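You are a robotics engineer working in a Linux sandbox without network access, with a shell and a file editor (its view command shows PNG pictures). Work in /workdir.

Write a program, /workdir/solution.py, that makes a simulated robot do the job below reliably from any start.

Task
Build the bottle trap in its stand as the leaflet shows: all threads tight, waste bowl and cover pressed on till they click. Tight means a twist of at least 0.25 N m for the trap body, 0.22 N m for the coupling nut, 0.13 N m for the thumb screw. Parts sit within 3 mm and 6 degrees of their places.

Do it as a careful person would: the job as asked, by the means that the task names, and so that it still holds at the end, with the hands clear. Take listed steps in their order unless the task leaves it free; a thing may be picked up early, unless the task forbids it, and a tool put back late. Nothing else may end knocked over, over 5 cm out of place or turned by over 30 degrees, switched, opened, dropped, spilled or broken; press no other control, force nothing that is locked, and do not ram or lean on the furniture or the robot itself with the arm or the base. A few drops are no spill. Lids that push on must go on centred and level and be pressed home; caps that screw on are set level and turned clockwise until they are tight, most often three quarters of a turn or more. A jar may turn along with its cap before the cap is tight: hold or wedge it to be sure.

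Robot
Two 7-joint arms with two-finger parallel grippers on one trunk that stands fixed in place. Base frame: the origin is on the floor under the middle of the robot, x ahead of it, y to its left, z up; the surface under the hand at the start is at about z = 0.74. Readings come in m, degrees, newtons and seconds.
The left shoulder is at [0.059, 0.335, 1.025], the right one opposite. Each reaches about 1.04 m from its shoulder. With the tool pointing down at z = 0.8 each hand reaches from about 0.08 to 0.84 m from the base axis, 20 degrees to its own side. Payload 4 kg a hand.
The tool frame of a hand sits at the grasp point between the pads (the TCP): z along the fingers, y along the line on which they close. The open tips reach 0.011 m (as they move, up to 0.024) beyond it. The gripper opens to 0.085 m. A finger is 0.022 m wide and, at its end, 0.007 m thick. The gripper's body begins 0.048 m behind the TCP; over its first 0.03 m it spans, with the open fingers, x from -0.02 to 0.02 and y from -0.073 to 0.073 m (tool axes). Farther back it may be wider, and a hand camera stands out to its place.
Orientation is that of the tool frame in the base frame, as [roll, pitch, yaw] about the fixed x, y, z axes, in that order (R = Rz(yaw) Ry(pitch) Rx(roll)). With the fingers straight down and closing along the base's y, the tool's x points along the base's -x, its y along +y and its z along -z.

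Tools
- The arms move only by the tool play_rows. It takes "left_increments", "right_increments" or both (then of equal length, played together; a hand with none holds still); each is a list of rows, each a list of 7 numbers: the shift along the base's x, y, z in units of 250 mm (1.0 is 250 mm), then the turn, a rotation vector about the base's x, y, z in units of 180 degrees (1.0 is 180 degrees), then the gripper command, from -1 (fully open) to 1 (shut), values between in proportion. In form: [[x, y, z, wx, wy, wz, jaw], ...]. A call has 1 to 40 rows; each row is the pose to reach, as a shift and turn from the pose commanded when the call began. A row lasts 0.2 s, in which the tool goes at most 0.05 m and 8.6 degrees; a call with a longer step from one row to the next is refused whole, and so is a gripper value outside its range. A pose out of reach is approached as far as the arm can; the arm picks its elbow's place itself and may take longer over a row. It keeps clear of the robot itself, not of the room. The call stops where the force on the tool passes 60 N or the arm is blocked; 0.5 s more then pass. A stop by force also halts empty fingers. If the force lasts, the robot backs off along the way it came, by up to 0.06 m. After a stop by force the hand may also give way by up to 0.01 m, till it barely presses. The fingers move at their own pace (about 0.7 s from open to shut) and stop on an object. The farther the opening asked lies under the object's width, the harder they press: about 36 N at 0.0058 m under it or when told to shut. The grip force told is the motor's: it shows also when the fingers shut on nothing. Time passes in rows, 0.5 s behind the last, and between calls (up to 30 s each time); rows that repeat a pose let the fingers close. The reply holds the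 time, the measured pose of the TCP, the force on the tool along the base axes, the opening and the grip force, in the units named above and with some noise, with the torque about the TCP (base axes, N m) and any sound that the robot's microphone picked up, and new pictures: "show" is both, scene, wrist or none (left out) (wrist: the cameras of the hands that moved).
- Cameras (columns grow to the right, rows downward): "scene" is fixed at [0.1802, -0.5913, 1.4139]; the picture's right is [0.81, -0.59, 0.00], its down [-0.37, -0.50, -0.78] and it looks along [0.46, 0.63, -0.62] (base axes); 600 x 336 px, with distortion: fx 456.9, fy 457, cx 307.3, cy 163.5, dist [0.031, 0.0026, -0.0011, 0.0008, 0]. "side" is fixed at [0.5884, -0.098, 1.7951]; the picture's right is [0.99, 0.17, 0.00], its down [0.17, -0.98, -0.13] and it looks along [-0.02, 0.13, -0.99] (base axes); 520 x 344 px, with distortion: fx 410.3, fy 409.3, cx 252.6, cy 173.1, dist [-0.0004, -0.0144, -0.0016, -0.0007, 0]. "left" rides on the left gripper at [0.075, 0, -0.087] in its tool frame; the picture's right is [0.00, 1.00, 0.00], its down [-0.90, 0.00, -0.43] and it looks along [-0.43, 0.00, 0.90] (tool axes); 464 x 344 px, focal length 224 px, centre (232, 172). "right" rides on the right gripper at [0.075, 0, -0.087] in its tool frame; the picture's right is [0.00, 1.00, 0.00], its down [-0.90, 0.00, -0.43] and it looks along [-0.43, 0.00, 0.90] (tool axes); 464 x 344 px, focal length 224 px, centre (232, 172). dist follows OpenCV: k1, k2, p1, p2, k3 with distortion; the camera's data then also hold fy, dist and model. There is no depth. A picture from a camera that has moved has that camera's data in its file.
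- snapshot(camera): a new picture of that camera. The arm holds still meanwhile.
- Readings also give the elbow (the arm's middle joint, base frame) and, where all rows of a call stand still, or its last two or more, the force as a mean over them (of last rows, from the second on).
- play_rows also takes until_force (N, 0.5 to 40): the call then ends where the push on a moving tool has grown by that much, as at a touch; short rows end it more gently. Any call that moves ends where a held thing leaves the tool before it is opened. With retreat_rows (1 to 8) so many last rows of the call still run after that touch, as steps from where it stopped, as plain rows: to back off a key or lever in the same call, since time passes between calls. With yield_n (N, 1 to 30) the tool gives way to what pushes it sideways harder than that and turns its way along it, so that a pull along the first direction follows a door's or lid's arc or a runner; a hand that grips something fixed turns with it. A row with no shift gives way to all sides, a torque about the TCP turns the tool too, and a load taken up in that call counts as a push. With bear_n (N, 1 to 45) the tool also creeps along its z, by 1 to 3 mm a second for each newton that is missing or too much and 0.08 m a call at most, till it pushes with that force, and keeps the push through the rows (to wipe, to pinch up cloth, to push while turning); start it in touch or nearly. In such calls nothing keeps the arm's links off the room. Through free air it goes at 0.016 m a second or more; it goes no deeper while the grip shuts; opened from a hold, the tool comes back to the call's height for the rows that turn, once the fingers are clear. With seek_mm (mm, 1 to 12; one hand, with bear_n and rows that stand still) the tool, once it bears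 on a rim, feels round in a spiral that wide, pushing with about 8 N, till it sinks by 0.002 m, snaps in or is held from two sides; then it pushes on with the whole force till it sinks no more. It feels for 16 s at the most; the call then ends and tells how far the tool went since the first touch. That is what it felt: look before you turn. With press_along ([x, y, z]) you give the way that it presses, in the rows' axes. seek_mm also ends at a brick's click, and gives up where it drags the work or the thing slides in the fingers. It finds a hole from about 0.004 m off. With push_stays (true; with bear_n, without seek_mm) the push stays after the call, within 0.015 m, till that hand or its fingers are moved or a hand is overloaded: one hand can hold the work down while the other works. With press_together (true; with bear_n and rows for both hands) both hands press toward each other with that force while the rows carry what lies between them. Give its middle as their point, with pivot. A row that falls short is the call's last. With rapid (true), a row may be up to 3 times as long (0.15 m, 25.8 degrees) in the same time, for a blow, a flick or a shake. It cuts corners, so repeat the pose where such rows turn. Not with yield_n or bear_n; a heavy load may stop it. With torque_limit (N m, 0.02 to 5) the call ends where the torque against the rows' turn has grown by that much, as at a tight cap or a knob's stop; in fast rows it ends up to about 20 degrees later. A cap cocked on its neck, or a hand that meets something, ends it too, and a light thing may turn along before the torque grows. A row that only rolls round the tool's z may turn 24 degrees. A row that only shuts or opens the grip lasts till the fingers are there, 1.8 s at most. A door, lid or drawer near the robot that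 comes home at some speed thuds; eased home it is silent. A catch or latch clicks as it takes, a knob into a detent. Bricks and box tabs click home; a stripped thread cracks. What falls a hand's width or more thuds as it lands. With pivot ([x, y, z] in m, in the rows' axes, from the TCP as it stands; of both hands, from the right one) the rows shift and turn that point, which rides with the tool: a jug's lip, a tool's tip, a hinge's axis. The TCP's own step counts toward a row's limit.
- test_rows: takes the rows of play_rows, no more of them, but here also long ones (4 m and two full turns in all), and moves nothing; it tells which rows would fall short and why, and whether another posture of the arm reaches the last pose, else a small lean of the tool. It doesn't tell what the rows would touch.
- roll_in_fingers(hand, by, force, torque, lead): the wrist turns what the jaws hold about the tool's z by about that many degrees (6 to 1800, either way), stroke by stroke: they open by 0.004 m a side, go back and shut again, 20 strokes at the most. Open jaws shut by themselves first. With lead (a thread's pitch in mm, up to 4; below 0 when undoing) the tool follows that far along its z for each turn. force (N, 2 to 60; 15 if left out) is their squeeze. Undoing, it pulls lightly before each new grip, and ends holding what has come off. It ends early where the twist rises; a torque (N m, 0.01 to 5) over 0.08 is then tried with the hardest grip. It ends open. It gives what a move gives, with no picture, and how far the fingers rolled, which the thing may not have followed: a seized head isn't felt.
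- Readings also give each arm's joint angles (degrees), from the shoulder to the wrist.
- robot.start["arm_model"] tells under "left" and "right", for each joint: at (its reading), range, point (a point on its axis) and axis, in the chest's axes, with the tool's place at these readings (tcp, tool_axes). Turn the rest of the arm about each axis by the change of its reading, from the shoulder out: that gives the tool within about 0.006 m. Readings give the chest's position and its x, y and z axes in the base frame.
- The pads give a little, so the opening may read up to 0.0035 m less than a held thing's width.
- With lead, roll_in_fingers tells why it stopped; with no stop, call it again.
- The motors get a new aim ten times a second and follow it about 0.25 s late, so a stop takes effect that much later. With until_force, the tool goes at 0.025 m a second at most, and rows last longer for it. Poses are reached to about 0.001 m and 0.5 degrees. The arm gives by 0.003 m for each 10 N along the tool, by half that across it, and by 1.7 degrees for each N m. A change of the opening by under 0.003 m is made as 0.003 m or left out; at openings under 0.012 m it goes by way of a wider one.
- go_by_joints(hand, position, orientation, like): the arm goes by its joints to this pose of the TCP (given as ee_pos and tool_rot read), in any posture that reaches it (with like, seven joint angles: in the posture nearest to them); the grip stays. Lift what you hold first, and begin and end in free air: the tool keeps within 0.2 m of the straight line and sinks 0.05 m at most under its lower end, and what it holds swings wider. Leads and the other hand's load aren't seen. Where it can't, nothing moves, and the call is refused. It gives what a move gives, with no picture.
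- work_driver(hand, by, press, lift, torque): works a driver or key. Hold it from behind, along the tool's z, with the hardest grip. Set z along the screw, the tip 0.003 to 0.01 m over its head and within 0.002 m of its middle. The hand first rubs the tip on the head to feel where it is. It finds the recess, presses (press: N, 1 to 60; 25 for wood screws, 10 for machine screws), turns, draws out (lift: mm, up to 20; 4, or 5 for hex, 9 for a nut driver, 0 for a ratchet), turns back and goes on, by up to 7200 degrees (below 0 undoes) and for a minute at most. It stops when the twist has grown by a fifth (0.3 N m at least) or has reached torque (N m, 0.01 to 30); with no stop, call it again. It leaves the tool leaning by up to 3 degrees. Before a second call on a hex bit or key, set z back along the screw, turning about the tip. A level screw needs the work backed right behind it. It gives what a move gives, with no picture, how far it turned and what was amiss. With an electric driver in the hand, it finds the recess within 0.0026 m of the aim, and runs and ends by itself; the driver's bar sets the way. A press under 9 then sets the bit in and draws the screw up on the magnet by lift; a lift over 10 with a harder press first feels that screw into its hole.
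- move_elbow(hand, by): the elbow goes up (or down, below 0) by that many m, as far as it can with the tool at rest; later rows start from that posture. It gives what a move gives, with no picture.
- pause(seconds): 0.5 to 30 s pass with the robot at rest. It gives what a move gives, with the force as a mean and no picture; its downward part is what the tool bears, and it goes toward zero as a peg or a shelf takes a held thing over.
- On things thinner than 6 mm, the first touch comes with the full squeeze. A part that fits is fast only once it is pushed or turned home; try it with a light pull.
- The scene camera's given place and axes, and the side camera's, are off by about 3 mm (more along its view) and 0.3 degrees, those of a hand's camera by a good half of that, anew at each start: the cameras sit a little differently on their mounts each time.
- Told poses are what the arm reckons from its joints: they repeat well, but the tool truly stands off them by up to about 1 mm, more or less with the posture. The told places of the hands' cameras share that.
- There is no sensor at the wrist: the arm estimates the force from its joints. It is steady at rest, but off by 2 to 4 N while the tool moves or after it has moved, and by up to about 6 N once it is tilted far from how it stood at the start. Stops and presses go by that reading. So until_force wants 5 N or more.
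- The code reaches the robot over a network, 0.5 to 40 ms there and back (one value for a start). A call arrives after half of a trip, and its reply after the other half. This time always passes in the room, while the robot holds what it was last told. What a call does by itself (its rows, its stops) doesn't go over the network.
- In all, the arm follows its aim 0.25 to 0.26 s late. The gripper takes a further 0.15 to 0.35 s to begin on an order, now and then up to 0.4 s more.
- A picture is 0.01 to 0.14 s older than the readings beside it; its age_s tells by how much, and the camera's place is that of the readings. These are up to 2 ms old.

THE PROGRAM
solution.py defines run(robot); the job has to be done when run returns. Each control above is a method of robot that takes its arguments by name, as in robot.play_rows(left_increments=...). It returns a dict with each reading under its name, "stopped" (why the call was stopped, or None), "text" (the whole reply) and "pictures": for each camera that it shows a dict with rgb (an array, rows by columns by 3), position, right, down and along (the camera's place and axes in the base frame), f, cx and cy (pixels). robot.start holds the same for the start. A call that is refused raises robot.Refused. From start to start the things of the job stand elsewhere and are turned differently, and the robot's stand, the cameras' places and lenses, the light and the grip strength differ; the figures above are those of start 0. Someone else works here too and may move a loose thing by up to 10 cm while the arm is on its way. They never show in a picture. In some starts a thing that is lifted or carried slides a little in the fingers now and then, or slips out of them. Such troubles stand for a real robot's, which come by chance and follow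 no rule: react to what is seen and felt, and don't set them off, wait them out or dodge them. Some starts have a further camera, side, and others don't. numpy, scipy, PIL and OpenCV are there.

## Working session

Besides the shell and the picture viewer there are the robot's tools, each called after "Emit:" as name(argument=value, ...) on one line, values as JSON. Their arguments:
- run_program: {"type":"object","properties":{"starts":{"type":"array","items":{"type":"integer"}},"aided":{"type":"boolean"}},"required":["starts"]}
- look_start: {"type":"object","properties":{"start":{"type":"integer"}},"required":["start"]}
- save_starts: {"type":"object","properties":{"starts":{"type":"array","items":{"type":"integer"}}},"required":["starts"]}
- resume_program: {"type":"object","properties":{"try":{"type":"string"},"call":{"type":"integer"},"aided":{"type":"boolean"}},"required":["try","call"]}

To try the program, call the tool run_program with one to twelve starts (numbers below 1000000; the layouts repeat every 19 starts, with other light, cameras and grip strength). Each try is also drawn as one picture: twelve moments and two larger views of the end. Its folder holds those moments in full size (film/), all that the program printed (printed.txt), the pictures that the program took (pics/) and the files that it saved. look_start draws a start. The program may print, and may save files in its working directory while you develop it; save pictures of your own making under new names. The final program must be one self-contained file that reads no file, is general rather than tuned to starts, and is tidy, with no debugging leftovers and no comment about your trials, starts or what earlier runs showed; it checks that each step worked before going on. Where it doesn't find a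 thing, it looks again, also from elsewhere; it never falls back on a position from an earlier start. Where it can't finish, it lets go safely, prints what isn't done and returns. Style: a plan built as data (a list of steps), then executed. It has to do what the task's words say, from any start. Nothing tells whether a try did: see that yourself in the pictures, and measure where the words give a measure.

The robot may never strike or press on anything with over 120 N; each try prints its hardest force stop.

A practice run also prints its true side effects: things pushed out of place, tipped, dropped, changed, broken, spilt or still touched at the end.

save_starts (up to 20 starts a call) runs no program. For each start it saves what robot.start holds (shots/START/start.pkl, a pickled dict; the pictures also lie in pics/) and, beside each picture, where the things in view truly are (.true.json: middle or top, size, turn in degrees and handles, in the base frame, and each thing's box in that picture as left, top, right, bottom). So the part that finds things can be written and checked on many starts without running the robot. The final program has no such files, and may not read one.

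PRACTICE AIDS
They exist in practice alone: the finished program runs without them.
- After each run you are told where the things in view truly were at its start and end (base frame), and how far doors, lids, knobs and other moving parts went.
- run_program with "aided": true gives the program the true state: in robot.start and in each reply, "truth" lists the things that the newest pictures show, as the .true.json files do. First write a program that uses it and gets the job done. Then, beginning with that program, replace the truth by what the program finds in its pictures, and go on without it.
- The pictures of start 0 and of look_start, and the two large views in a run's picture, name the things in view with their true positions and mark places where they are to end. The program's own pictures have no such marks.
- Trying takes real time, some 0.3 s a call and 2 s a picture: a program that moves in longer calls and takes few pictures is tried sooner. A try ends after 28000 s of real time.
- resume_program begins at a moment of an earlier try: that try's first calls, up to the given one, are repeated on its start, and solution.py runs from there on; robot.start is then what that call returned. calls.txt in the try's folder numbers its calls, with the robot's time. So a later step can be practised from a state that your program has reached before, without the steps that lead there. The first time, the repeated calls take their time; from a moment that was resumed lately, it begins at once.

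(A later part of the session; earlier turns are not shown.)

```bash
cd /workdir; cat src/f_arm.py; cat src/i_plan.py log.py mk3.sh mk2.sh lg.sh edit.py
```

```text
# ---------------------------------------------------------------- arms

class Trouble(Exception):
    """Something did not go as planned; the step may be tried again."""


class Arm:
    """One arm: its readings, a model of its reach with the elbow up, and its moves."""

    ROLL_LIMIT, BEND_RANGE = 150.0, (28.0, 112.0)

    def __init__(self, robot, side):
        self.robot, self.side = robot, side
        start, model = robot.start, robot.start["arm_model"][side]
        chest = frame(np.transpose(start["chest axes"]), start["chest position"])
        joints = apply(chest, [model["point"][i] for i in (1, 3, 5)] + [model["tcp"]])
        self.shoulder, self.outward = joints[0], np.sign(joints[0][1])
        self.upper, self.fore, self.hand = np.linalg.norm(np.diff(joints, axis=0), axis=1)
        self.longest = self.upper + self.fore - 8 * MM
        self.roll_sign = np.sign(np.dot(model["axis"][6], model["tool_axes"][2]))
        self.height_error, self.mount, self.tint = 0.0, np.eye(4), None
        self.held, self.in_hand, self.clicked = None, None, False
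        self.read(start)
        self.aim, self.opening = self.pose, FULL_OPENING

    def read(self, reply):
        value = {key[len(self.side) + 1:]: np.array(v) for key, v in reply.items() if key.startswith(self.side)}
        self.pose = frame(Rotation.from_euler("xyz", value["tool_rot"], degrees=True).as_matrix(), value["ee_pos"])
        self.pose[2, 3] -= self.height_error
        self.force, self.torque, self.joints = value["force"], value["ft_torque"], value["joint angles"]
        self.width, self.squeeze, self.elbow = float(value["width"]), float(value["grasp_force"]), value["elbow"]
        heard = " ".join(line for line in reply.get("text", "").splitlines() if line.startswith("heard"))
        self.clicked |= "snap" in heard or "click" in heard
        self.reply = reply

    def rest(self):
        self.read(self.robot.pause(seconds=0.5))

    def look(self):
        self.rest()
        picture = self.robot.snapshot(camera=self.side)["pictures"][self.side]
        picture = {**picture, "position": np.array(picture["position"]) - self.height_error * EZ}
        return View(picture, self.pose, self.width, self.mount, self.tint)

    @property
    def load(self):
        """The pose of the held part."""
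        return self.pose @ self.in_hand

    def cloud(self):
        """Points on the hand and on what it holds, in the tool's frame."""
        held = [apply(self.in_hand, self.held.shape.cloud[::3])] if self.held else []
        return np.concatenate([hand_cloud(self.held.width * MM if self.held else self.opening), *held])

    def posture(self, pose):
        """Distance from shoulder to wrist, and the wrist's bend and roll, at this pose."""
        axis = pose[:3, 2]
        span = pose[:3, 3] - self.hand * axis - self.shoulder
        stretch, along = np.linalg.norm(span), unit(span)
        foot = min((self.upper ** 2 - self.fore ** 2 + stretch ** 2) / (2 * stretch), self.upper)
        forearm = span - foot * along - np.sqrt(self.upper ** 2 - foot ** 2) * unit(EZ - along[2] * along)
        return stretch, angle_between(forearm, axis), -heading(forearm @ pose[:3, :2])

    def effort(self, pose):
        """How awkward the pose is for this arm; infinite if it is out of reach."""
        stretch, bend, roll = self.posture(pose)
        if not (0.36 < stretch <= self.longest and abs(roll) < self.ROLL_LIMIT
                and self.BEND_RANGE[0] < bend < self.BEND_RANGE[1]):
            return np.inf
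        return (roll / 120) ** 4 + 3 * stretch + 12 * max(0.0, stretch - self.longest + 0.05)

    def rolled(self, pose, roll):
        """The pose, brought within reach and with the wrist rolled this far from its middle."""
        pose = self.leaned(pose)
        return pose @ frame(turn(EZ, roll - self.posture(pose)[2]))

    def leaned(self, pose, pivot=None):
        """The pose, leaned about the pivot by as little as brings it within reach."""
        pivot = pose[:3, 3] if pivot is None else pivot
        hinge = unit(np.cross(pivot - self.shoulder, EZ))
        for _ in range(40):
            excess = self.posture(pose)[0] - self.longest
            if excess <= 0:
                break
            pose = turned_about(pose, pivot, turn(hinge, np.degrees(excess / self.hand) + 0.02))
        return pose

    def rows(self, start, poses):
        jaw, spin = 1 - 2 * self.opening / FULL_OPENING, np.zeros(3)
        for pose in poses:
            short = rotation_vector(pose[:3, :3] @ start[:3, :3].T)
            spin = min(short, short - 360 * unit(short), key=lambda option: np.linalg.norm(option - spin))
            yield [*((pose[:3, 3] - start[:3, 3]) / 0.25).tolist(), *(spin / 180).tolist(), float(jaw)]

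    def play(self, poses, **options):
        """Goes through the poses, one a row; returns why it stopped early, or None."""
        for first in range(0, len(poses), 36):
            batch = poses[first:first + 36]
            self.read(self.robot.play_rows(**{self.side + "_increments": list(self.rows(self.aim, batch))}, **options))
            stopped = self.reply["stopped"]
            self.aim = self.pose if stopped else batch[-1]
            if stopped:
                return stopped
        return None

    def follow(self, poses):
        """Goes through the poses in free air and checks that the hand arrives with what it holds."""
        while poses:
            batch, poses = poses[:15], poses[15:]
            stopped = self.play(batch)
            if stopped and "left the tool" in stopped and not self.held:
                nearest = np.argmin([np.dot(gap(self.pose, pose), (200, 1)) for pose in batch])
                poses = self.line(self.aim, batch[nearest]) + batch[nearest + 1:] + poses
                continue
            distance, angle = gap(self.pose, self.aim)
            if distance > 1.5 * MM or angle > 1:
                self.aim = self.pose
            if stopped or distance > 6 * MM or angle > 3:
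                raise Trouble(f"the {self.side} hand did not arrive ({stopped or 'it fell short'})")
            if len(batch) > 4:
                self.raise_elbow()

    def raise_elbow(self):
        """Rolling the wrist swings the elbow aside; this brings it back up."""
        along = unit(self.pose[:3, 3] - self.hand * self.pose[:3, 2] - self.shoulder)
        if angle_between(np.cross(along, self.elbow - self.shoulder), np.cross(along, EZ)) > 18:
            self.read(self.robot.move_elbow(hand=self.side, by=0.25))

    def line(self, start, end, step=0.04):
        distance, angle = gap(start, end)
        count = int(np.ceil(max(distance / step, angle / 8, 1)))
        return [blend(start, end, (i + 1) / count) for i in range(count)]

    def swing(self, start, end):
        """A straight path on which the wrist rolls the way that keeps it off its stop."""
        now = self.roll_sign * self.joints[6]
        first, last = now + wrap(self.posture(start)[2] - now), self.posture(end)[2]
        level = start.copy()
        level[:3, 3] = end[:3, 3]
        hinge = np.cross(start[:3, 2], end[:3, 2])
        level[:3, :3] = turn(unit(hinge), angle_between(start[:3, 2], end[:3, 2])) @ start[:3, :3]
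        count, path = int(max(gap(start, level)[0] / 0.04, (gap(start, level)[1] + abs(last - first)) / 7.5)) + 1, []
        for share in np.arange(1, count) / count:
            pose = self.leaned(blend(start, level, share))
            path.append(pose @ frame(turn(EZ, first + share * (last - first) - self.posture(pose)[2])))
        return [pose for a, b in zip([start] + path, path + [end]) for pose in self.line(a, b, 0.048)]

    def move(self, goal, step=0.04):
        self.follow(self.line(self.aim, goal, step))

    def settle(self, goal):
        """Goes to a pose near by and corrects what is left by the readings."""
        self.move(goal)
        for _ in range(6):
            distance, angle = gap(self.pose, goal)
            if distance < 0.35 * MM and angle < 0.25:
                break
            self.aim = blend(goal, self.pose, 0.5)
            self.play([goal])

    def feel(self, goal, force=7.0, step=2.5 * MM):
        """Goes slowly toward the goal; returns whether it met something on the way."""
        stopped = self.play(self.line(self.aim, goal, step), until_force=force)
        if stopped and "left the tool" in stopped:
            if self.held:
                raise Trouble(f"the {self.held.name} has left the fingers")
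            return self.feel(goal, force, step)
        return bool(stopped)

    def roll(self, degrees, step, **options):
        """Rolls the tool round its own axis; returns why it stopped early, or None."""
        angles = np.linspace(0, degrees, int(np.ceil(abs(degrees) / step)) + 1)[1:]
        return self.play([self.aim @ frame(turn(EZ, angle)) for angle in angles], **options)

    def rise(self, height, step=0.04):
        self.move(self.leaned(shift(z=height) @ self.aim), step)

    def set_opening(self, opening):
        self.opening = float(np.clip(opening, 0, FULL_OPENING))
        return self.play([self.aim])

    def grip(self, item):
        self.set_opening(0)
        if abs(self.width / MM - item.width) > 4:
            raise Trouble(f"the fingers missed the {item.name}")

    def holds(self):
        return self.held is not None and abs(self.width / MM - self.held.width) < 4.5
# ---------------------------------------------------------------- the plan

@dataclass(frozen=True)
class Step:
    """One step of the leaflet (lengths in mm)."""

    skill: object
    part: Item
    guide: Item = None       # the piece on which the part is lined up
    rim: float = 0.0         # height above the board of what the part has to pass
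    early: float = 0.0       # how far above its seat the fingers let go of it
    lead: float = 0.0        # of the thread
    torque: float = 0.0      # N m from which the thread is tight
    push: float = 0.0        # N to bear down with
    steadied: bool = False   # whether the other hand holds the bowl


PLAN = [
    Step(Builder.place, CUP, guide=STAND, rim=34),
    Step(Builder.place, SIEVE, guide=CUP, rim=78),
    Step(Builder.place, SEAL, guide=CUP, rim=88),
    Step(Builder.place, BODY, guide=CUP, rim=88),
    Step(Builder.screw, BODY, lead=2, torque=0.25, push=24),
    Step(Builder.place, PIPE, guide=BODY, rim=141),
    Step(Builder.place, WASHER, guide=PIPE, rim=196),
    Step(Builder.place, SLIP_RING, guide=PIPE, rim=196),
    Step(Builder.place, NUT, guide=PIPE, rim=196),
    Step(Builder.screw, NUT, lead=2, torque=0.22, push=22),
    Step(Builder.place, BOWL, guide=PIPE, rim=196),
    Step(Builder.press, BOWL, push=35),
    Step(Builder.place, GASKET, guide=BOWL, rim=226),
    Step(Builder.place, FIBRE_WASHER, guide=BOWL, rim=226),
    Step(Builder.place, STRAINER, guide=BOWL, rim=227, early=4.5),
    Step(Builder.place, SCREW, guide=STRAINER, rim=230),
    Step(Builder.screw, SCREW, lead=1, torque=0.13, push=6, steadied=True),
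    Step(Builder.place, COVER, guide=SCREW, rim=245),
    Step(Builder.press, COVER, push=35),
]
ATTEMPTS = 8


def persist(robot, action, recover=lambda trouble: None):
    """Does something, recovering from troubles and trying again; returns the last trouble if it never works."""
    trouble = None
    for _ in range(ATTEMPTS):
        try:
            if trouble:
                recover(trouble)
            action()
            return None
        except (Trouble, robot.Refused) as error:
            trouble = error
    return trouble


def run(robot):
    builder, todo = Builder(robot), list(PLAN)
    trouble = persist(robot, builder.survey)
    while todo and not trouble:
        step = todo[0]
        trouble = persist(robot, partial(step.skill, builder, step), partial(builder.recover, step))
        todo = todo if trouble else todo[1:]
    if builder.scene:
        persist(robot, builder.clear_hands)
    if trouble:
        print(f"Stopped: {trouble}. Not done:", ", ".join(f"{step.skill.__name__} the {step.part.name}" for step in todo))
    else:
        print("The bottle trap is built.")
# ---- dev logging
import pickle,time,traceback,sys
np.set_printoptions(suppress=True,precision=2,linewidth=220)
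TRUTH={};LOG=open('log.txt','w');CLK=[0,0];VIEWS=[];DEPTH=[0]
def log(*a): print('%4d %6.1f'%(CLK[1],CLK[0]),'  '*DEPTH[0],*a,file=LOG,flush=True)
class Spy:
    def __init__(s,r):
        s._r=r;s.start=r.start;s.Refused=r.Refused
        for t in r.start.get('truth') or []: TRUTH[t['name']]=t
    def __getattr__(s,n):
        f=getattr(s._r,n)
        def g(**k):
            o=f(**k);CLK[1]+=1;CLK[0]=o.get('clock',CLK[0])
            for t in o.get('truth') or []: TRUTH[t['name']]=t
            ex=[l for l in o.get('text','').split('\n') if l.startswith('heard')]
            if o.get('stopped') or ex or n=='move_elbow': log('!',n,str(o.get('stopped'))[:110],*ex)
            return o
        return g
def mm(P): return np.round(P[:3,3]*1000,1)
def tstr(it):
    t=TRUTH.get({'stand':'trap stand'}.get(it.name,it.name))
    if not t: return ''
    c=np.array(t['centre'])
    if it is BODY and t['tilt']<20: c=c-turn(EZ,t['yaw'])[:,0]*0.02
    return 'TRUE %s yaw %s tilt %s z %s'%(np.round(c[:2]*1000),t['yaw'],t['tilt'],t['foot_top_z'])
def pstr(P): return '%s yaw %.1f tilt %.1f'%(mm(P),heading(P[:3,0]),angle_between(P[:3,2],EZ))
def hstr(h): return '%s %s F%s T%s w %.1f g %.0f'%(h.side[0],mm(h.pose),h.force,h.torque,h.width*1000,h.squeeze)
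def wrapm(cls,name,before=None,after=None):
    f=getattr(cls,name)
    def g(*a,**k):
        if before: log(name,before(*a,**k))
        DEPTH[0]+=1
        try: r=f(*a,**k)
        finally: DEPTH[0]-=1
        if after:
            m=after(r,*a,**k)
            if m: log(name+':',m)
        return r
    setattr(cls,name,g)
LAST={}
_track,_agree,_fit=track,agreement,fit
def track(item,*a,**k):
    r=_track(item,*a,**k);LAST[item.name]=r;return r
def agreement(item,*a,**k):
    r=_agree(item,*a,**k);LAST['score']=r;return r
def fit(*a,**k):
    r=_fit(*a,**k);LAST['fit']=r;return r
def _look(r,h):
    VIEWS.append(dict(side=h.side,call=CLK[1],rgb=np.uint8(h.robot._last['rgb']) if 0 else None,told=r.told,tool=r.tool,w=r.opening,mount=h.mount,tint=h.tint,f=r.focal,c=r.centre,truth=dict(TRUTH),
      held=h.held and h.held.name,in_hand=h.in_hand,poses={i.name:p for i,p in BUILDER[0].scene.poses.items()} if BUILDER[0].scene else {},stand=BUILDER[0].scene and BUILDER[0].scene.stand,board=BUILDER[0].scene and BUILDER[0].scene.board))
    return ''
BUILDER=[None]
wrapm(Handler,'__init__',after=lambda r,s,rb:BUILDER.__setitem__(0,s))
wrapm(Arm,'look',after=_look)
wrapm(Handler,'survey',after=lambda r,s:'\n'+'\n'.join('      %-14s %.2f %s %s'%(i.name,s.scene.scores[i],pstr(p),tstr(i)) for i,p in s.scene.poses.items())+'\n stand '+pstr(s.scene.stand)+tstr(STAND))
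wrapm(Handler,'feel_board',after=lambda r,s,h,v:'%s %.2f'%(h.side,h.height_error*1000))
wrapm(Handler,'search',before=lambda s,i:[x.name for x in i],after=lambda r,s,i:[(x.name,pstr(s.scene.poses[x]),tstr(x)) for x in i])
wrapm(Handler,'confirm',after=lambda r,s,v,i,**k:'%.2f/%.2f %s %s'%(LAST[i.name][0],s.scene.scores[i],pstr(s.scene.poses[i]),tstr(i)))
wrapm(Handler,'choose',after=lambda r,s,i,*a,**k:'%s pitch %.0f posture %s -> %s'%(r[0].side,angle_between(r[1][:3,2],-EZ),np.array(r[0].posture(s.scene.poses[i]@r[1])),np.array(r[0].posture(r[2]@r[1]))))
wrapm(Handler,'check_held',before=None,after=lambda r,s,h,v:'in hand %s axis %s | %s %s'%(mm(h.in_hand),h.in_hand[:3,2]*57.3,pstr(v.tool@h.in_hand),tstr(h.held)))
wrapm(Handler,'let_go',before=lambda s,h,p=None:' part '+pstr(h.pose@h.in_hand))
wrapm(Arm,'settle',after=lambda r,h,g:SET.append((CLK[1],gap(h.pose,g)[0]*1000)));SET=[]
wrapm(Builder,'level_ring',before=lambda *a:'')
wrapm(Handler,'stand_up',before=lambda s,i:i.name)
wrapm(Arm,'feel',after=lambda r,h,g,*a,**k:(r or h.held) and '%s %s goal %s %s'%(r,hstr(h),mm(g),'foot %.1f'%((h.pose@h.in_hand)[2,3]*1000) if h.held else ''))
wrapm(Builder,'find_tower',after=lambda r,s,g,v=None,o=():v and 'stand %.2f %s | %s %s %s'%(LAST['stand'][0],pstr(LAST['stand'][1]),g.name,pstr(LAST['fit']),tstr(g)))
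wrapm(Builder,'inspect',after=lambda r,s,h,i:'%s %.2f %s vs %s %s'%(r,LAST['score'][0],pstr(LAST['fit']),mm(s.scene.poses[i]),tstr(i)))
wrapm(Builder,'stroke',after=lambda r,s,h,st:'twist %.2f left %.0f %s yaw %.1f'%(r,s.degrees_left(st),hstr(h),heading(h.pose[:3,0])))
wrapm(Builder,'examine',after=lambda r,s,h,st:'%s %.2f/%.2f %s %s'%(st.part in s.scene.built,LAST['score'][0],s.scene.scores[st.part],pstr(s.scene.poses[st.part]) if st.part in s.scene.poses else 'ABSENT',tstr(st.part)))
wrapm(Builder,'recover',before=lambda s,st,t:'#### '+repr(t))
wrapm(Builder,'put_away',before=lambda s,h:h.held.name)
wrapm(Arm,'grip',after=lambda r,h,i:i not in BUILDER[0].scene.built and hstr(h))
for n in ('place','press','screw'):
    old=getattr(Builder,n);wrapm(Builder,n,before=lambda s,st:'==== '+st.part.name);getattr(Builder,n).__name__=n
    PLAN=[replace(st,skill=getattr(Builder,n)) if st.skill is old else st for st in PLAN]
_run=run
def run(robot):
    try: _run(Spy(robot))
    except Exception as e:
        log(traceback.format_exc());print('EXC',repr(e))
    finally: log('settle',np.round([e for _,e in SET],1));pickle.dump(VIEWS,open('views.pkl','wb'))
#!/bin/bash
(for f in src/*.py; do cat $f; echo; echo; done; cat log.py "$@") > solution.py
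#!/bin/bash
(for f in src/*.py; do cat $f; echo; echo; done; cat dev.py "$1") > solution.py
#!/bin/bash
# usage: lg.sh RUN [from-regex] : shows the log
f=$(ls -d runs/$1*/ | head -1)log.txt
if [ -n "$2" ]; then sed -n "/$2/,\$p" $f; else cat $f; fi | grep -v 'the force on the tool changed' | grep -v 'move_elbow None' | grep -v '^    \(try\|[~ ]*\^\)' | cut -c1-${W:-230}
s=None;path=None
def edit(p):
    global s,path
    if path: open(path,'w').write(s)
    path=p and ('/workdir/'+p if p=='log.py' else '/workdir/src/'+p);s=path and open(path).read()
def rep(a,b):
    global s
    assert a in s,a
    s=s.replace(a,b)
def between(a,b,new):
    global s
    i=s.index(a);j=s.index(b,i) if b else len(s);s=s[:i]+new+s[j:]
```

```bash
cd /workdir; cat src/g_job.py
```

```text
# ---------------------------------------------------------------- handling

JAW_ROOM = 10 * MM
FITTING_PITCHES = (0, 3, -3, 6, -6, 9, -9, 13, -13, 18, -18, 25, -25)
RAISING_PITCHES = (45, -45, 60, -60, 75, -75, 90, -90)
SPINS = np.arange(0, 360, 15)
SLIDES = np.array(list(itertools.product(range(-10, 11), [0], range(-6, 13)))) * MM
NUDGES = np.array([(0, 0), (1, 0), (-1, 0), (0, 1), (0, -1)]) * MM


class NoGrip(Trouble):
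    """Neither hand can take the part to where it is wanted."""


class TowerMoved(Trouble):
    """The stand is not where it was last seen."""


class Handler:
    """Both arms and what they know: looking, travelling, picking up and putting down."""

    def __init__(self, robot):
        self.hands = [Arm(robot, side) for side in ("left", "right")]
        self.scene, self.last_seen, self.used_grips = None, {}, []

    # -- getting about

    def above(self, hand, pose, relief, ceiling):
        """The pose, moved up or down so that the hand and its load just pass over everything."""
        for _ in range(2):
            points = apply(pose, hand.cloud())
            pose = hand.leaned(shift(z=max(ceiling - points[:, 2].min(), relief.lack(points))) @ pose)
        return pose

    def travel(self, hand, goal, down=True):
        """Goes up, across to above the goal and, unless told not to, straight to it."""
        relief, ceiling = Relief(self.scene, [hand.held]), self.scene.top() + 20 * MM
        start, end = (self.above(hand, pose, relief, ceiling) for pose in (hand.aim, goal))
        start = start if start[2, 3] > hand.aim[2, 3] else hand.aim
        end = end if end[2, 3] > goal[2, 3] or not down else hand.leaned(goal)
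        path = [max(pose, self.above(hand, pose, relief, ceiling), key=lambda option: option[2, 3])
                for pose in hand.swing(start, end)]
        path = [hand.aim, start, *path] + [hand.leaned(goal)] * down
        hand.follow([pose for a, b in zip(path, path[1:]) if max(gap(a, b)) > 1e-4 for pose in hand.line(a, b, 0.048)])

    def park(self, hand):
        spot = np.array([0.37, 0.45 * hand.outward, 1.1])
        if np.linalg.norm(hand.aim[:3, 3] - spot) > 0.02:
            self.travel(hand, hand.rolled(frame(DOWN, spot), np.clip(hand.posture(hand.aim)[2], -100, 100)))

    def other(self, hand):
        return self.hands[hand is self.hands[0]]

    # -- looking

    def look_round(self, hand, point):
        """Takes pictures to four sides from high above a point."""
        self.park(self.other(hand))
        pose = frame(DOWN, (point[0], point[1], max(self.scene.board[2, 3] + 0.21, self.scene.top() + 0.04)))
        views = []
        for roll in np.array([135, 45, -45, -135]) * np.copysign(1, hand.posture(hand.aim)[2]):
            self.travel(hand, hand.rolled(pose, roll))
            views.append(hand.look())
        return views

    def find_board(self):
        """Finds the board and the stand from high up; returns each hand's pictures."""
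        views = {hand: [] for hand in self.hands}
        level = TABLE_HEIGHT + BOARD_THICKNESS
        for x, y, yaw in ((0.54, 0.2, 0), (0.46, 0.28, 25), (0.6, 0.2, 180)):
            for hand in self.hands:
                goal = frame(tool_rotation(yaw * hand.outward), (x, y * hand.outward, level + 0.36))
                hand.follow(hand.swing(hand.aim, hand.leaned(goal)))
                views[hand].append(hand.look())
            seen = sum(views.values(), [])
            board_score, board = find_slab(BOARD, seen, ground_grid((0.6, 0, level), (0.4, 0.6), 5 * MM))
            stand_score, stand = find_slab(STAND, seen, ground_grid(board[:3, 3], (0.25, 0.4), 4 * MM))
            if board_score > 0.3 and stand_score > 0.5:
                board[2, 3] = stand[2, 3] = level
                self.scene = Scene(board, stand)
                self.scene.poses[PIPE] = stand
                return views
        raise Trouble("the board and the stand are not to be seen")

    def survey(self):
        """Finds everything, and on the way how each camera sits and how high each hand truly is."""
        views, found = self.find_board(), []
        scene = self.scene
        for hand in self.hands:
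            views[hand] += self.look_round(hand, scene.board[:3, 3] + 0.19 * hand.outward * EY)
            hand.mount, poses = calibrate(views[hand], [(BOARD.shape, scene.board), (STAND.shape, scene.stand)])
            hand.tint = np.median([view.tint for view in views[hand]], 0)
            found.append(poses)
        board, stand = (blend(*pair, 0.5) for pair in zip(*found))
        self.scene, seen = Scene(board, stand), sum(views.values(), [])
        missing = self.scene.search(PARTS, seen)
        self.scene.map_backdrop(seen)
        if missing:
            self.search(missing)
        for hand in self.hands[::-1]:
            self.feel_board(hand, views[hand][-1])

    def feel_board(self, hand, view):
        """Touches a bare spot of the board, which tells the height of the finger tips."""
        hand.opening = 0.03
        relief, level = Relief(self.scene), self.scene.board[2, 3] + tip_reach(hand.opening)
        spots = self.spots(self.scene.board[:3, 3] + 0.15 * hand.outward * EY)
        poses = (frame(tool_rotation(yaw), (*spot[:2], level + MM)) for spot in spots for yaw in (90, -90, 0, 180))
        pose = next((pose for pose in poses
                     if hand.effort(pose) < 3 and relief.room(apply(pose, hand.cloud())) > 10 * MM), None)
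        if pose is None:
            raise Trouble("there is no bare spot on the board")
        self.park(self.other(hand))
        self.travel(hand, shift(z=0.02) @ pose)
        if not hand.feel(shift(z=-0.015) @ pose, 6, 1.5 * MM) or abs(hand.pose[2, 3] - level) > 8 * MM:
            raise Trouble("the board is not where it was seen")
        error = hand.pose[2, 3] - level
        hand.height_error, hand.aim = hand.height_error + error, shift(z=-error) @ hand.aim
        hand.mount = inverse(view.told) @ shift(z=error) @ view.told @ hand.mount
        hand.rise(0.03)

    def search(self, items):
        """Looks for parts: round where they were last, then over the whole board and beside it."""
        middle = self.scene.board[:3, 3]
        self.last_seen.update({item: self.scene.poses[item] for item in items if item in self.scene.poses})
        points = [self.last_seen[item][:3, 3] for item in items if item in self.last_seen][:1]
        points += [middle + (x, y * side, 0) for x, y in ((0, 0.19), (0.06, 0.33)) for side in (1, -1)]
        views = []
        for point in points:
            views += self.look_round(min(self.hands, key=lambda hand: np.linalg.norm(hand.shoulder - point)), point)
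            items = self.scene.search(items, views, margin=0.2)
            if not items:
                return
        raise Trouble("not to be seen: " + ", ".join(item.name for item in items))

    def confirm(self, view, item, neighbours=True):
        """Checks in a new picture that the part, and those round it, are still where they were."""
        scene, lost = self.scene, []
        for part, pose in scene.poses.items():
            near = neighbours and part not in scene.built and np.linalg.norm((pose - scene.poses[item])[:3, 3]) < 0.2
            others = scene.others(part)
            if part is item or near and view.agreement(part, pose, others)[1][0] > 0.8:
                score, found = track(part, pose, [view], others, 6 * MM, (6, 6, 0.5, 0.3, 0.3, 0.3 if part is CUP else 3))
                if score < 0.62 * scene.scores[part]:
                    lost.append(part)
                elif part is item:
                    scene.poses[item] = found
        if lost:
            self.search(lost)
            raise Trouble("moved: " + ", ".join(part.name for part in lost))

    # -- choosing a grip

    def spots(self, near):
        """Points all over the board, the nearest first."""
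        spots = apply(self.scene.board, ground_grid((0, 0, 0), BOARD_HALF_SIZE - 0.035, 0.02).reshape(-1, 3))
        return sorted(spots, key=lambda spot: np.linalg.norm(spot - near))

    def grasps(self, item, pitches):
        """Ways to hold the part as it lies, with the fingers closing on the level: costs and tool poses in its frame."""
        pose, grip = self.scene.poses[item], item.grip * MM
        down = heading(-pose[2, :3])
        spins = [spin for spin in down + SPINS if abs(pose[2, :3] @ turn(EZ, spin)[:, 1]) < 0.1]
        if item.wall:
            return [(0.4 * abs(pitch), pinch_pose(item, spin, pitch, side))
                    for pitch in pitches[:9] for spin in spins for side in (1, -1)]
        if is_upright(item, pose):
            to_rails = wrap(heading(pose[:3, 1]) + np.array(spins) - heading(self.scene.board[:3, 0]), 180)
            across_rails = item.is_ring * (np.abs(to_rails) > 38)
            return [(0.15 * abs(pitch) + 6 * across, grasp_pose(item, spin, pitch, grip))
                    for pitch in pitches for spin, across in zip(spins, across_rails)]
        deepest = pose[2, 3] - apply(pose, item.shape.cloud)[:, 2].min() - 2 * MM
        return [(0.03 * abs(pitch) + cost, grasp_pose(item, down + 180 * (pitch < 0), pitch, height, deepest))
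                for pitch in pitches for cost, height in ((0, grip - 10 * MM), (0.5, grip))]

    def choose(self, item, goals, pitches=FITTING_PITCHES, lift=0.0, grasps=None):
        """The handiest hand, grasp and goal for taking the part to a goal and up to the lift above it."""
        pose, cloud = self.scene.poses[item], hand_cloud(item.width * MM + JAW_ROOM)
        at_part, at_goal = (Relief(self.scene, [item, *self.scene.built * self.scene.on_tower(place)]) for place in (pose, goals[0]))

        def crowding(relief, tool):
            room = relief.room(apply(tool, cloud))
            return 0.25 * (relief.MARGINS[0] - room) / MM if room else np.inf

        def repeats(hand, grasp):
            return sum(part is item and user is hand and gap(used, grasp)[1] < 20 for part, user, used in self.used_grips)

        options = [(cost + hand.effort(pose @ grasp) + repeats(hand, grasp), hand, grasp)
                   for cost, grasp in grasps or self.grasps(item, pitches) for hand in self.hands]
        best, least = None, np.inf
        for cost, hand, grasp in sorted(options, key=lambda option: option[0]):
            if cost >= least:
                break
            cost += crowding(at_part, pose @ grasp)
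            if cost >= least or item.shape.contains(apply(grasp, hand_cloud(item.width * MM + JAW_ROOM / 2))).any():
                continue
            efforts = [max(hand.effort(goal @ grasp), hand.effort(shift(z=lift) @ goal @ grasp)) for goal in goals]
            for index in np.argsort(efforts)[:40]:
                total = cost + efforts[index]
                total += crowding(at_goal, goals[index] @ grasp) if total < least else 0
                if total < least:
                    best, least = (hand, grasp, goals[index]), total
        if best is None:
            raise NoGrip(f"no hand can get at the {item.name}")
        self.used_grips.append((item, *best[:2]))
        return best

    # -- picking up and putting down

    def pick(self, item, hand, grasp):
        """Goes to the part, looks again, grips it and lifts it."""
        scene = self.scene
        self.park(self.other(hand))
        hand.opening = item.width * MM + JAW_ROOM
        self.travel(hand, scene.poses[item] @ grasp, down=False)
        self.confirm(hand.look(), item)
        tool = scene.poses[item] @ grasp
        hover = apply(scene.poses[item], item.shape.cloud)[:, 2].max() + 20 * MM - apply(tool, hand.cloud())[:, 2].min()
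        hand.move(hand.leaned(shift(z=hover) @ tool))
        self.confirm(hand.look(), item, neighbours=False)
        tool = scene.poses[item] @ grasp
        hand.settle(hand.leaned(shift(z=hover - 15 * MM) @ tool))
        if hand.feel(tool, step=4 * MM) and hand.pose[2, 3] > tool[2, 3] + MM:
            raise Trouble(f"the fingers met something beside the {item.name}")
        hand.settle(tool)
        self.last_seen[item] = scene.poses.pop(item)
        hand.grip(item)
        in_hand = inverse(hand.pose) @ self.last_seen[item]
        in_hand[1, 3] += apply(inverse(grasp), EZ * item.grip * MM)[1] - apply(in_hand, EZ * item.grip * MM)[1]
        hand.held, hand.in_hand = item, in_hand
        hand.rise(0.03, 0.01)

    def check_held(self, hand, view):
        """Measures how the part sits in the fingers."""
        item = hand.held
        if not hand.holds():
            raise Trouble(f"the {item.name} has left the fingers")
        pose, axes = view.tool @ hand.in_hand, view.tool[:3, :3]
        tips = apply(view.tool, EZ * tip_reach(hand.width))
        snug = (0.7, 1, 0.5, 4, 1, 0.5) if item.wall else (1.5, 1, 0.3, 0.3, 0.4, 0.3)
        firm = fit(item.shape, pose, [view], snug, axes=axes, centre=tips)
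        finds = [(agreement(item, firm, [view])[0] + 0.05, firm)]
        for tilt, droop in itertools.product((0, 4, -4, 9, -9, 16, -16), (0, 4, -4) if item.wall else (0,)):
            tilted = turned_about(pose, tips, turn(axes[:, 1], tilt) @ turn(axes[:, 0], droop))
            scores = agreement(item, tilted, [view], (), SLIDES @ axes.T) - 4 * np.linalg.norm(SLIDES, axis=1)
            slide = SLIDES[scores.argmax()]
            slid = fit(item.shape, shift(*(axes @ slide)) @ tilted, [view], (1, 1, 1, snug[3], 1 if tilt else 0.4, 1),
                       radius=2.5, axes=axes, centre=tips)
            finds.append((agreement(item, slid, [view])[0] - 4 * np.linalg.norm(slide) - 0.004 * abs(tilt), slid))
        hand.in_hand = inverse(view.tool) @ max(finds, key=lambda find: find[0])[1]

    def withdraw(self, hand):
        """Opens the fingers a little and lifts them clear."""
        if hand.force[2] > 4:
            hand.play([shift(z=0.3 * MM) @ hand.pose])
        if hand.opening < hand.width - MM or hand.width < MM:
            hand.set_opening(hand.width + JAW_ROOM)
        lack = Relief(self.scene).lack(apply(hand.aim, hand.cloud()))
        if lack > 0:
            hand.rise(lack + 10 * MM, 0.02)

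    def let_go(self, hand, pose=None):
        """Opens the fingers and lifts them over the part, which stays at the pose."""
        self.scene.poses[hand.held] = self.last_seen[hand.held] = hand.load if pose is None else pose
        hand.held = None
        self.withdraw(hand)

    def put_down(self, hand, goal):
        """Sets the held part down at the goal."""
        self.travel(hand, goal @ inverse(hand.in_hand), down=False)
        self.check_held(hand, hand.look())
        tool = goal @ inverse(hand.in_hand)
        hand.move(hand.leaned(shift(z=12 * MM) @ tool))
        hand.feel(shift(z=-4 * MM) @ tool, 6, 1.5 * MM)
        self.let_go(hand, goal)

    def put_away(self, hand):
        """Finds a place for the held part and sets it down there, the way up that it came."""
        item, rest = hand.held, frame(self.last_seen[hand.held][:3, :3])
        rests = [frame(turn(EZ, spin)) @ rest for spin in SPINS]
        if item is SCREW and is_upright(item, rest):
            return self.put_in_peg(hand, min(rests, key=lambda rest: hand.effort(self.find_peg() @ rest @ inverse(hand.in_hand))))
        relief, cloud = Relief(self.scene), hand_cloud(item.width * MM + JAW_ROOM)

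        def cost(place):
            tool = place @ inverse(hand.in_hand)
            return hand.effort(tool) - relief.room(apply(tool, cloud)) / MM

        self.put_down(hand, min(self.free_places(item, rests, self.scene.board[:3, 3] + 0.2 * hand.outward * EY), key=cost))

    def put_in_peg(self, hand, upright):
        self.thread_in(hand, shift(z=2 * MM) @ upright, self.find_peg()[2, 3] + 15 * MM, self.find_peg)
        self.let_go(hand)

    def free_places(self, item, rests, near, count=12):
        """Poses on the board near a point at which the part has room."""
        relief, places = Relief(self.scene, [item]), []
        for spot in self.spots(near):
            poses = [frame(pos=spot - EZ * apply(rest, item.shape.cloud)[:, 2].min()) @ rest for rest in rests]
            poses = [pose for pose in poses if relief.room(apply(pose, item.shape.samples) + 2 * MM * EZ) > 10 * MM]
            if poses and all(np.linalg.norm(spot - place[0][:3, 3]) > 0.035 for place in places):
                places.append(poses)
            if len(places) == count:
                break
        return sum(places, [])

    def stand_up(self, item):
        """Sets a part that lies on its side upright."""
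        pose = self.scene.poses[item]
        uprights = [frame(turn(EZ, spin)) for spin in SPINS]
        if item is SCREW:
            peg = self.find_peg()
            hand, grasp, goal = self.choose(item, [peg @ shift(z=2 * MM) @ upright for upright in uprights], RAISING_PITCHES)
            self.pick(item, hand, grasp)
            return self.put_in_peg(hand, frame((inverse(peg) @ goal)[:3, :3]))
        hand, grasp, goal = self.choose(item, self.free_places(item, uprights, pose[:3, 3]), RAISING_PITCHES)
        self.pick(item, hand, grasp)
        self.put_down(hand, goal)

    def find_peg(self, view=None, others=()):
        """The pose of the screw's peg, by the picture if there is one."""
        board = self.scene.board
        if view:
            board = fit(Shape(FIXTURES.solids[-1]), board, [view], (3, 3, 0.2, 0.01, 0.01, 0.01), others)
        return board @ SCREW_PEG

    def thread_in(self, hand, goal, rim, find_base, press_on=4 * MM):
        """Takes the held part through a rim at this height to the goal, given in a frame that the camera finds."""
        for nudges in (NUDGES[:1], NUDGES[:1], NUDGES[1:]):
            place = self.line_up(hand, goal, rim, find_base)
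            if self.lower(hand, place, rim, nudges, press_on):
                return frame(turn(EZ, heading(hand.load[:3, 0])), place[:3, 3])
        raise Trouble(f"the {hand.held.name} does not go in")

    def lower(self, hand, place, rim, nudges, press_on=4 * MM):
        """Lowers the held part by feel, with each nudge aside in turn; returns whether it got to its place."""
        home = place[2, 3] + min(2.5 * MM, (rim - place[2, 3]) / 2)
        for nudge in nudges:
            tool = shift(*nudge) @ place @ inverse(hand.in_hand)
            hand.settle(hand.leaned(shift(z=rim + 2.5 * MM - place[2, 3]) @ tool))
            hand.feel(shift(z=-press_on) @ tool, step=2 * MM)
            if hand.held is CUP and hand.load[2, 3] > home:
                self.find_key(hand, tool, place[:3, 3], rim)
            if hand.load[2, 3] < home:
                return True
            hand.rise(rim + 3 * MM - hand.load[2, 3], 0.01)
        return False

    def find_key(self, hand, tool, axis, rim):
        """Turns a hexagon foot to and fro on the rim of its socket, ever farther, until it sinks in."""
        spin, lift = 0.0, shift(z=rim - 6 * MM - axis[2])
        for wanted in (side * angle for angle in range(3, 34, 3) for side in (1, -1)):
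            hand.play([hand.leaned(lift @ turned_about(tool, axis, turn(EZ, angle)))
                       for angle in np.linspace(spin, wanted, int(abs(wanted - spin) / 6) + 2)[1:]])
            spin = wanted
            if hand.load[2, 3] < rim - 3.5 * MM:
                hand.feel(shift(z=-4 * MM) @ turned_about(tool, axis, turn(EZ, spin)), step=2 * MM)
                return

    def line_up(self, hand, goal, rim, find_base):
        """Looks at the held part and at the rim from beside it, then brings the part over the rim."""
        def hover(base):
            return shift(z=rim + 8 * MM - (base @ goal)[2, 3]) @ base @ goal @ inverse(hand.in_hand)

        over = hover(find_base())
        aside = shift(*(-55 * MM * unit(over[:3, 0] * (1, 1, 0)))) @ over
        lack = max(Relief(self.scene, self.scene.built).lack(apply(aside, hand.cloud())), 4 * MM)
        if gap(hand.aim, over)[0] < 0.02:
            hand.move(hand.leaned(shift(z=lack) @ over))
            hand.move(hand.leaned(shift(z=lack) @ aside))
        else:
            self.travel(hand, shift(z=lack) @ aside)
        view = hand.look()
        self.check_held(hand, view)
        base = find_base(view, [(hand.held.shape, view.tool @ hand.in_hand)])
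        hand.move(hand.leaned(shift(z=lack) @ hover(base)))
        hand.move(hand.leaned(hover(base)))
        return base @ goal
```

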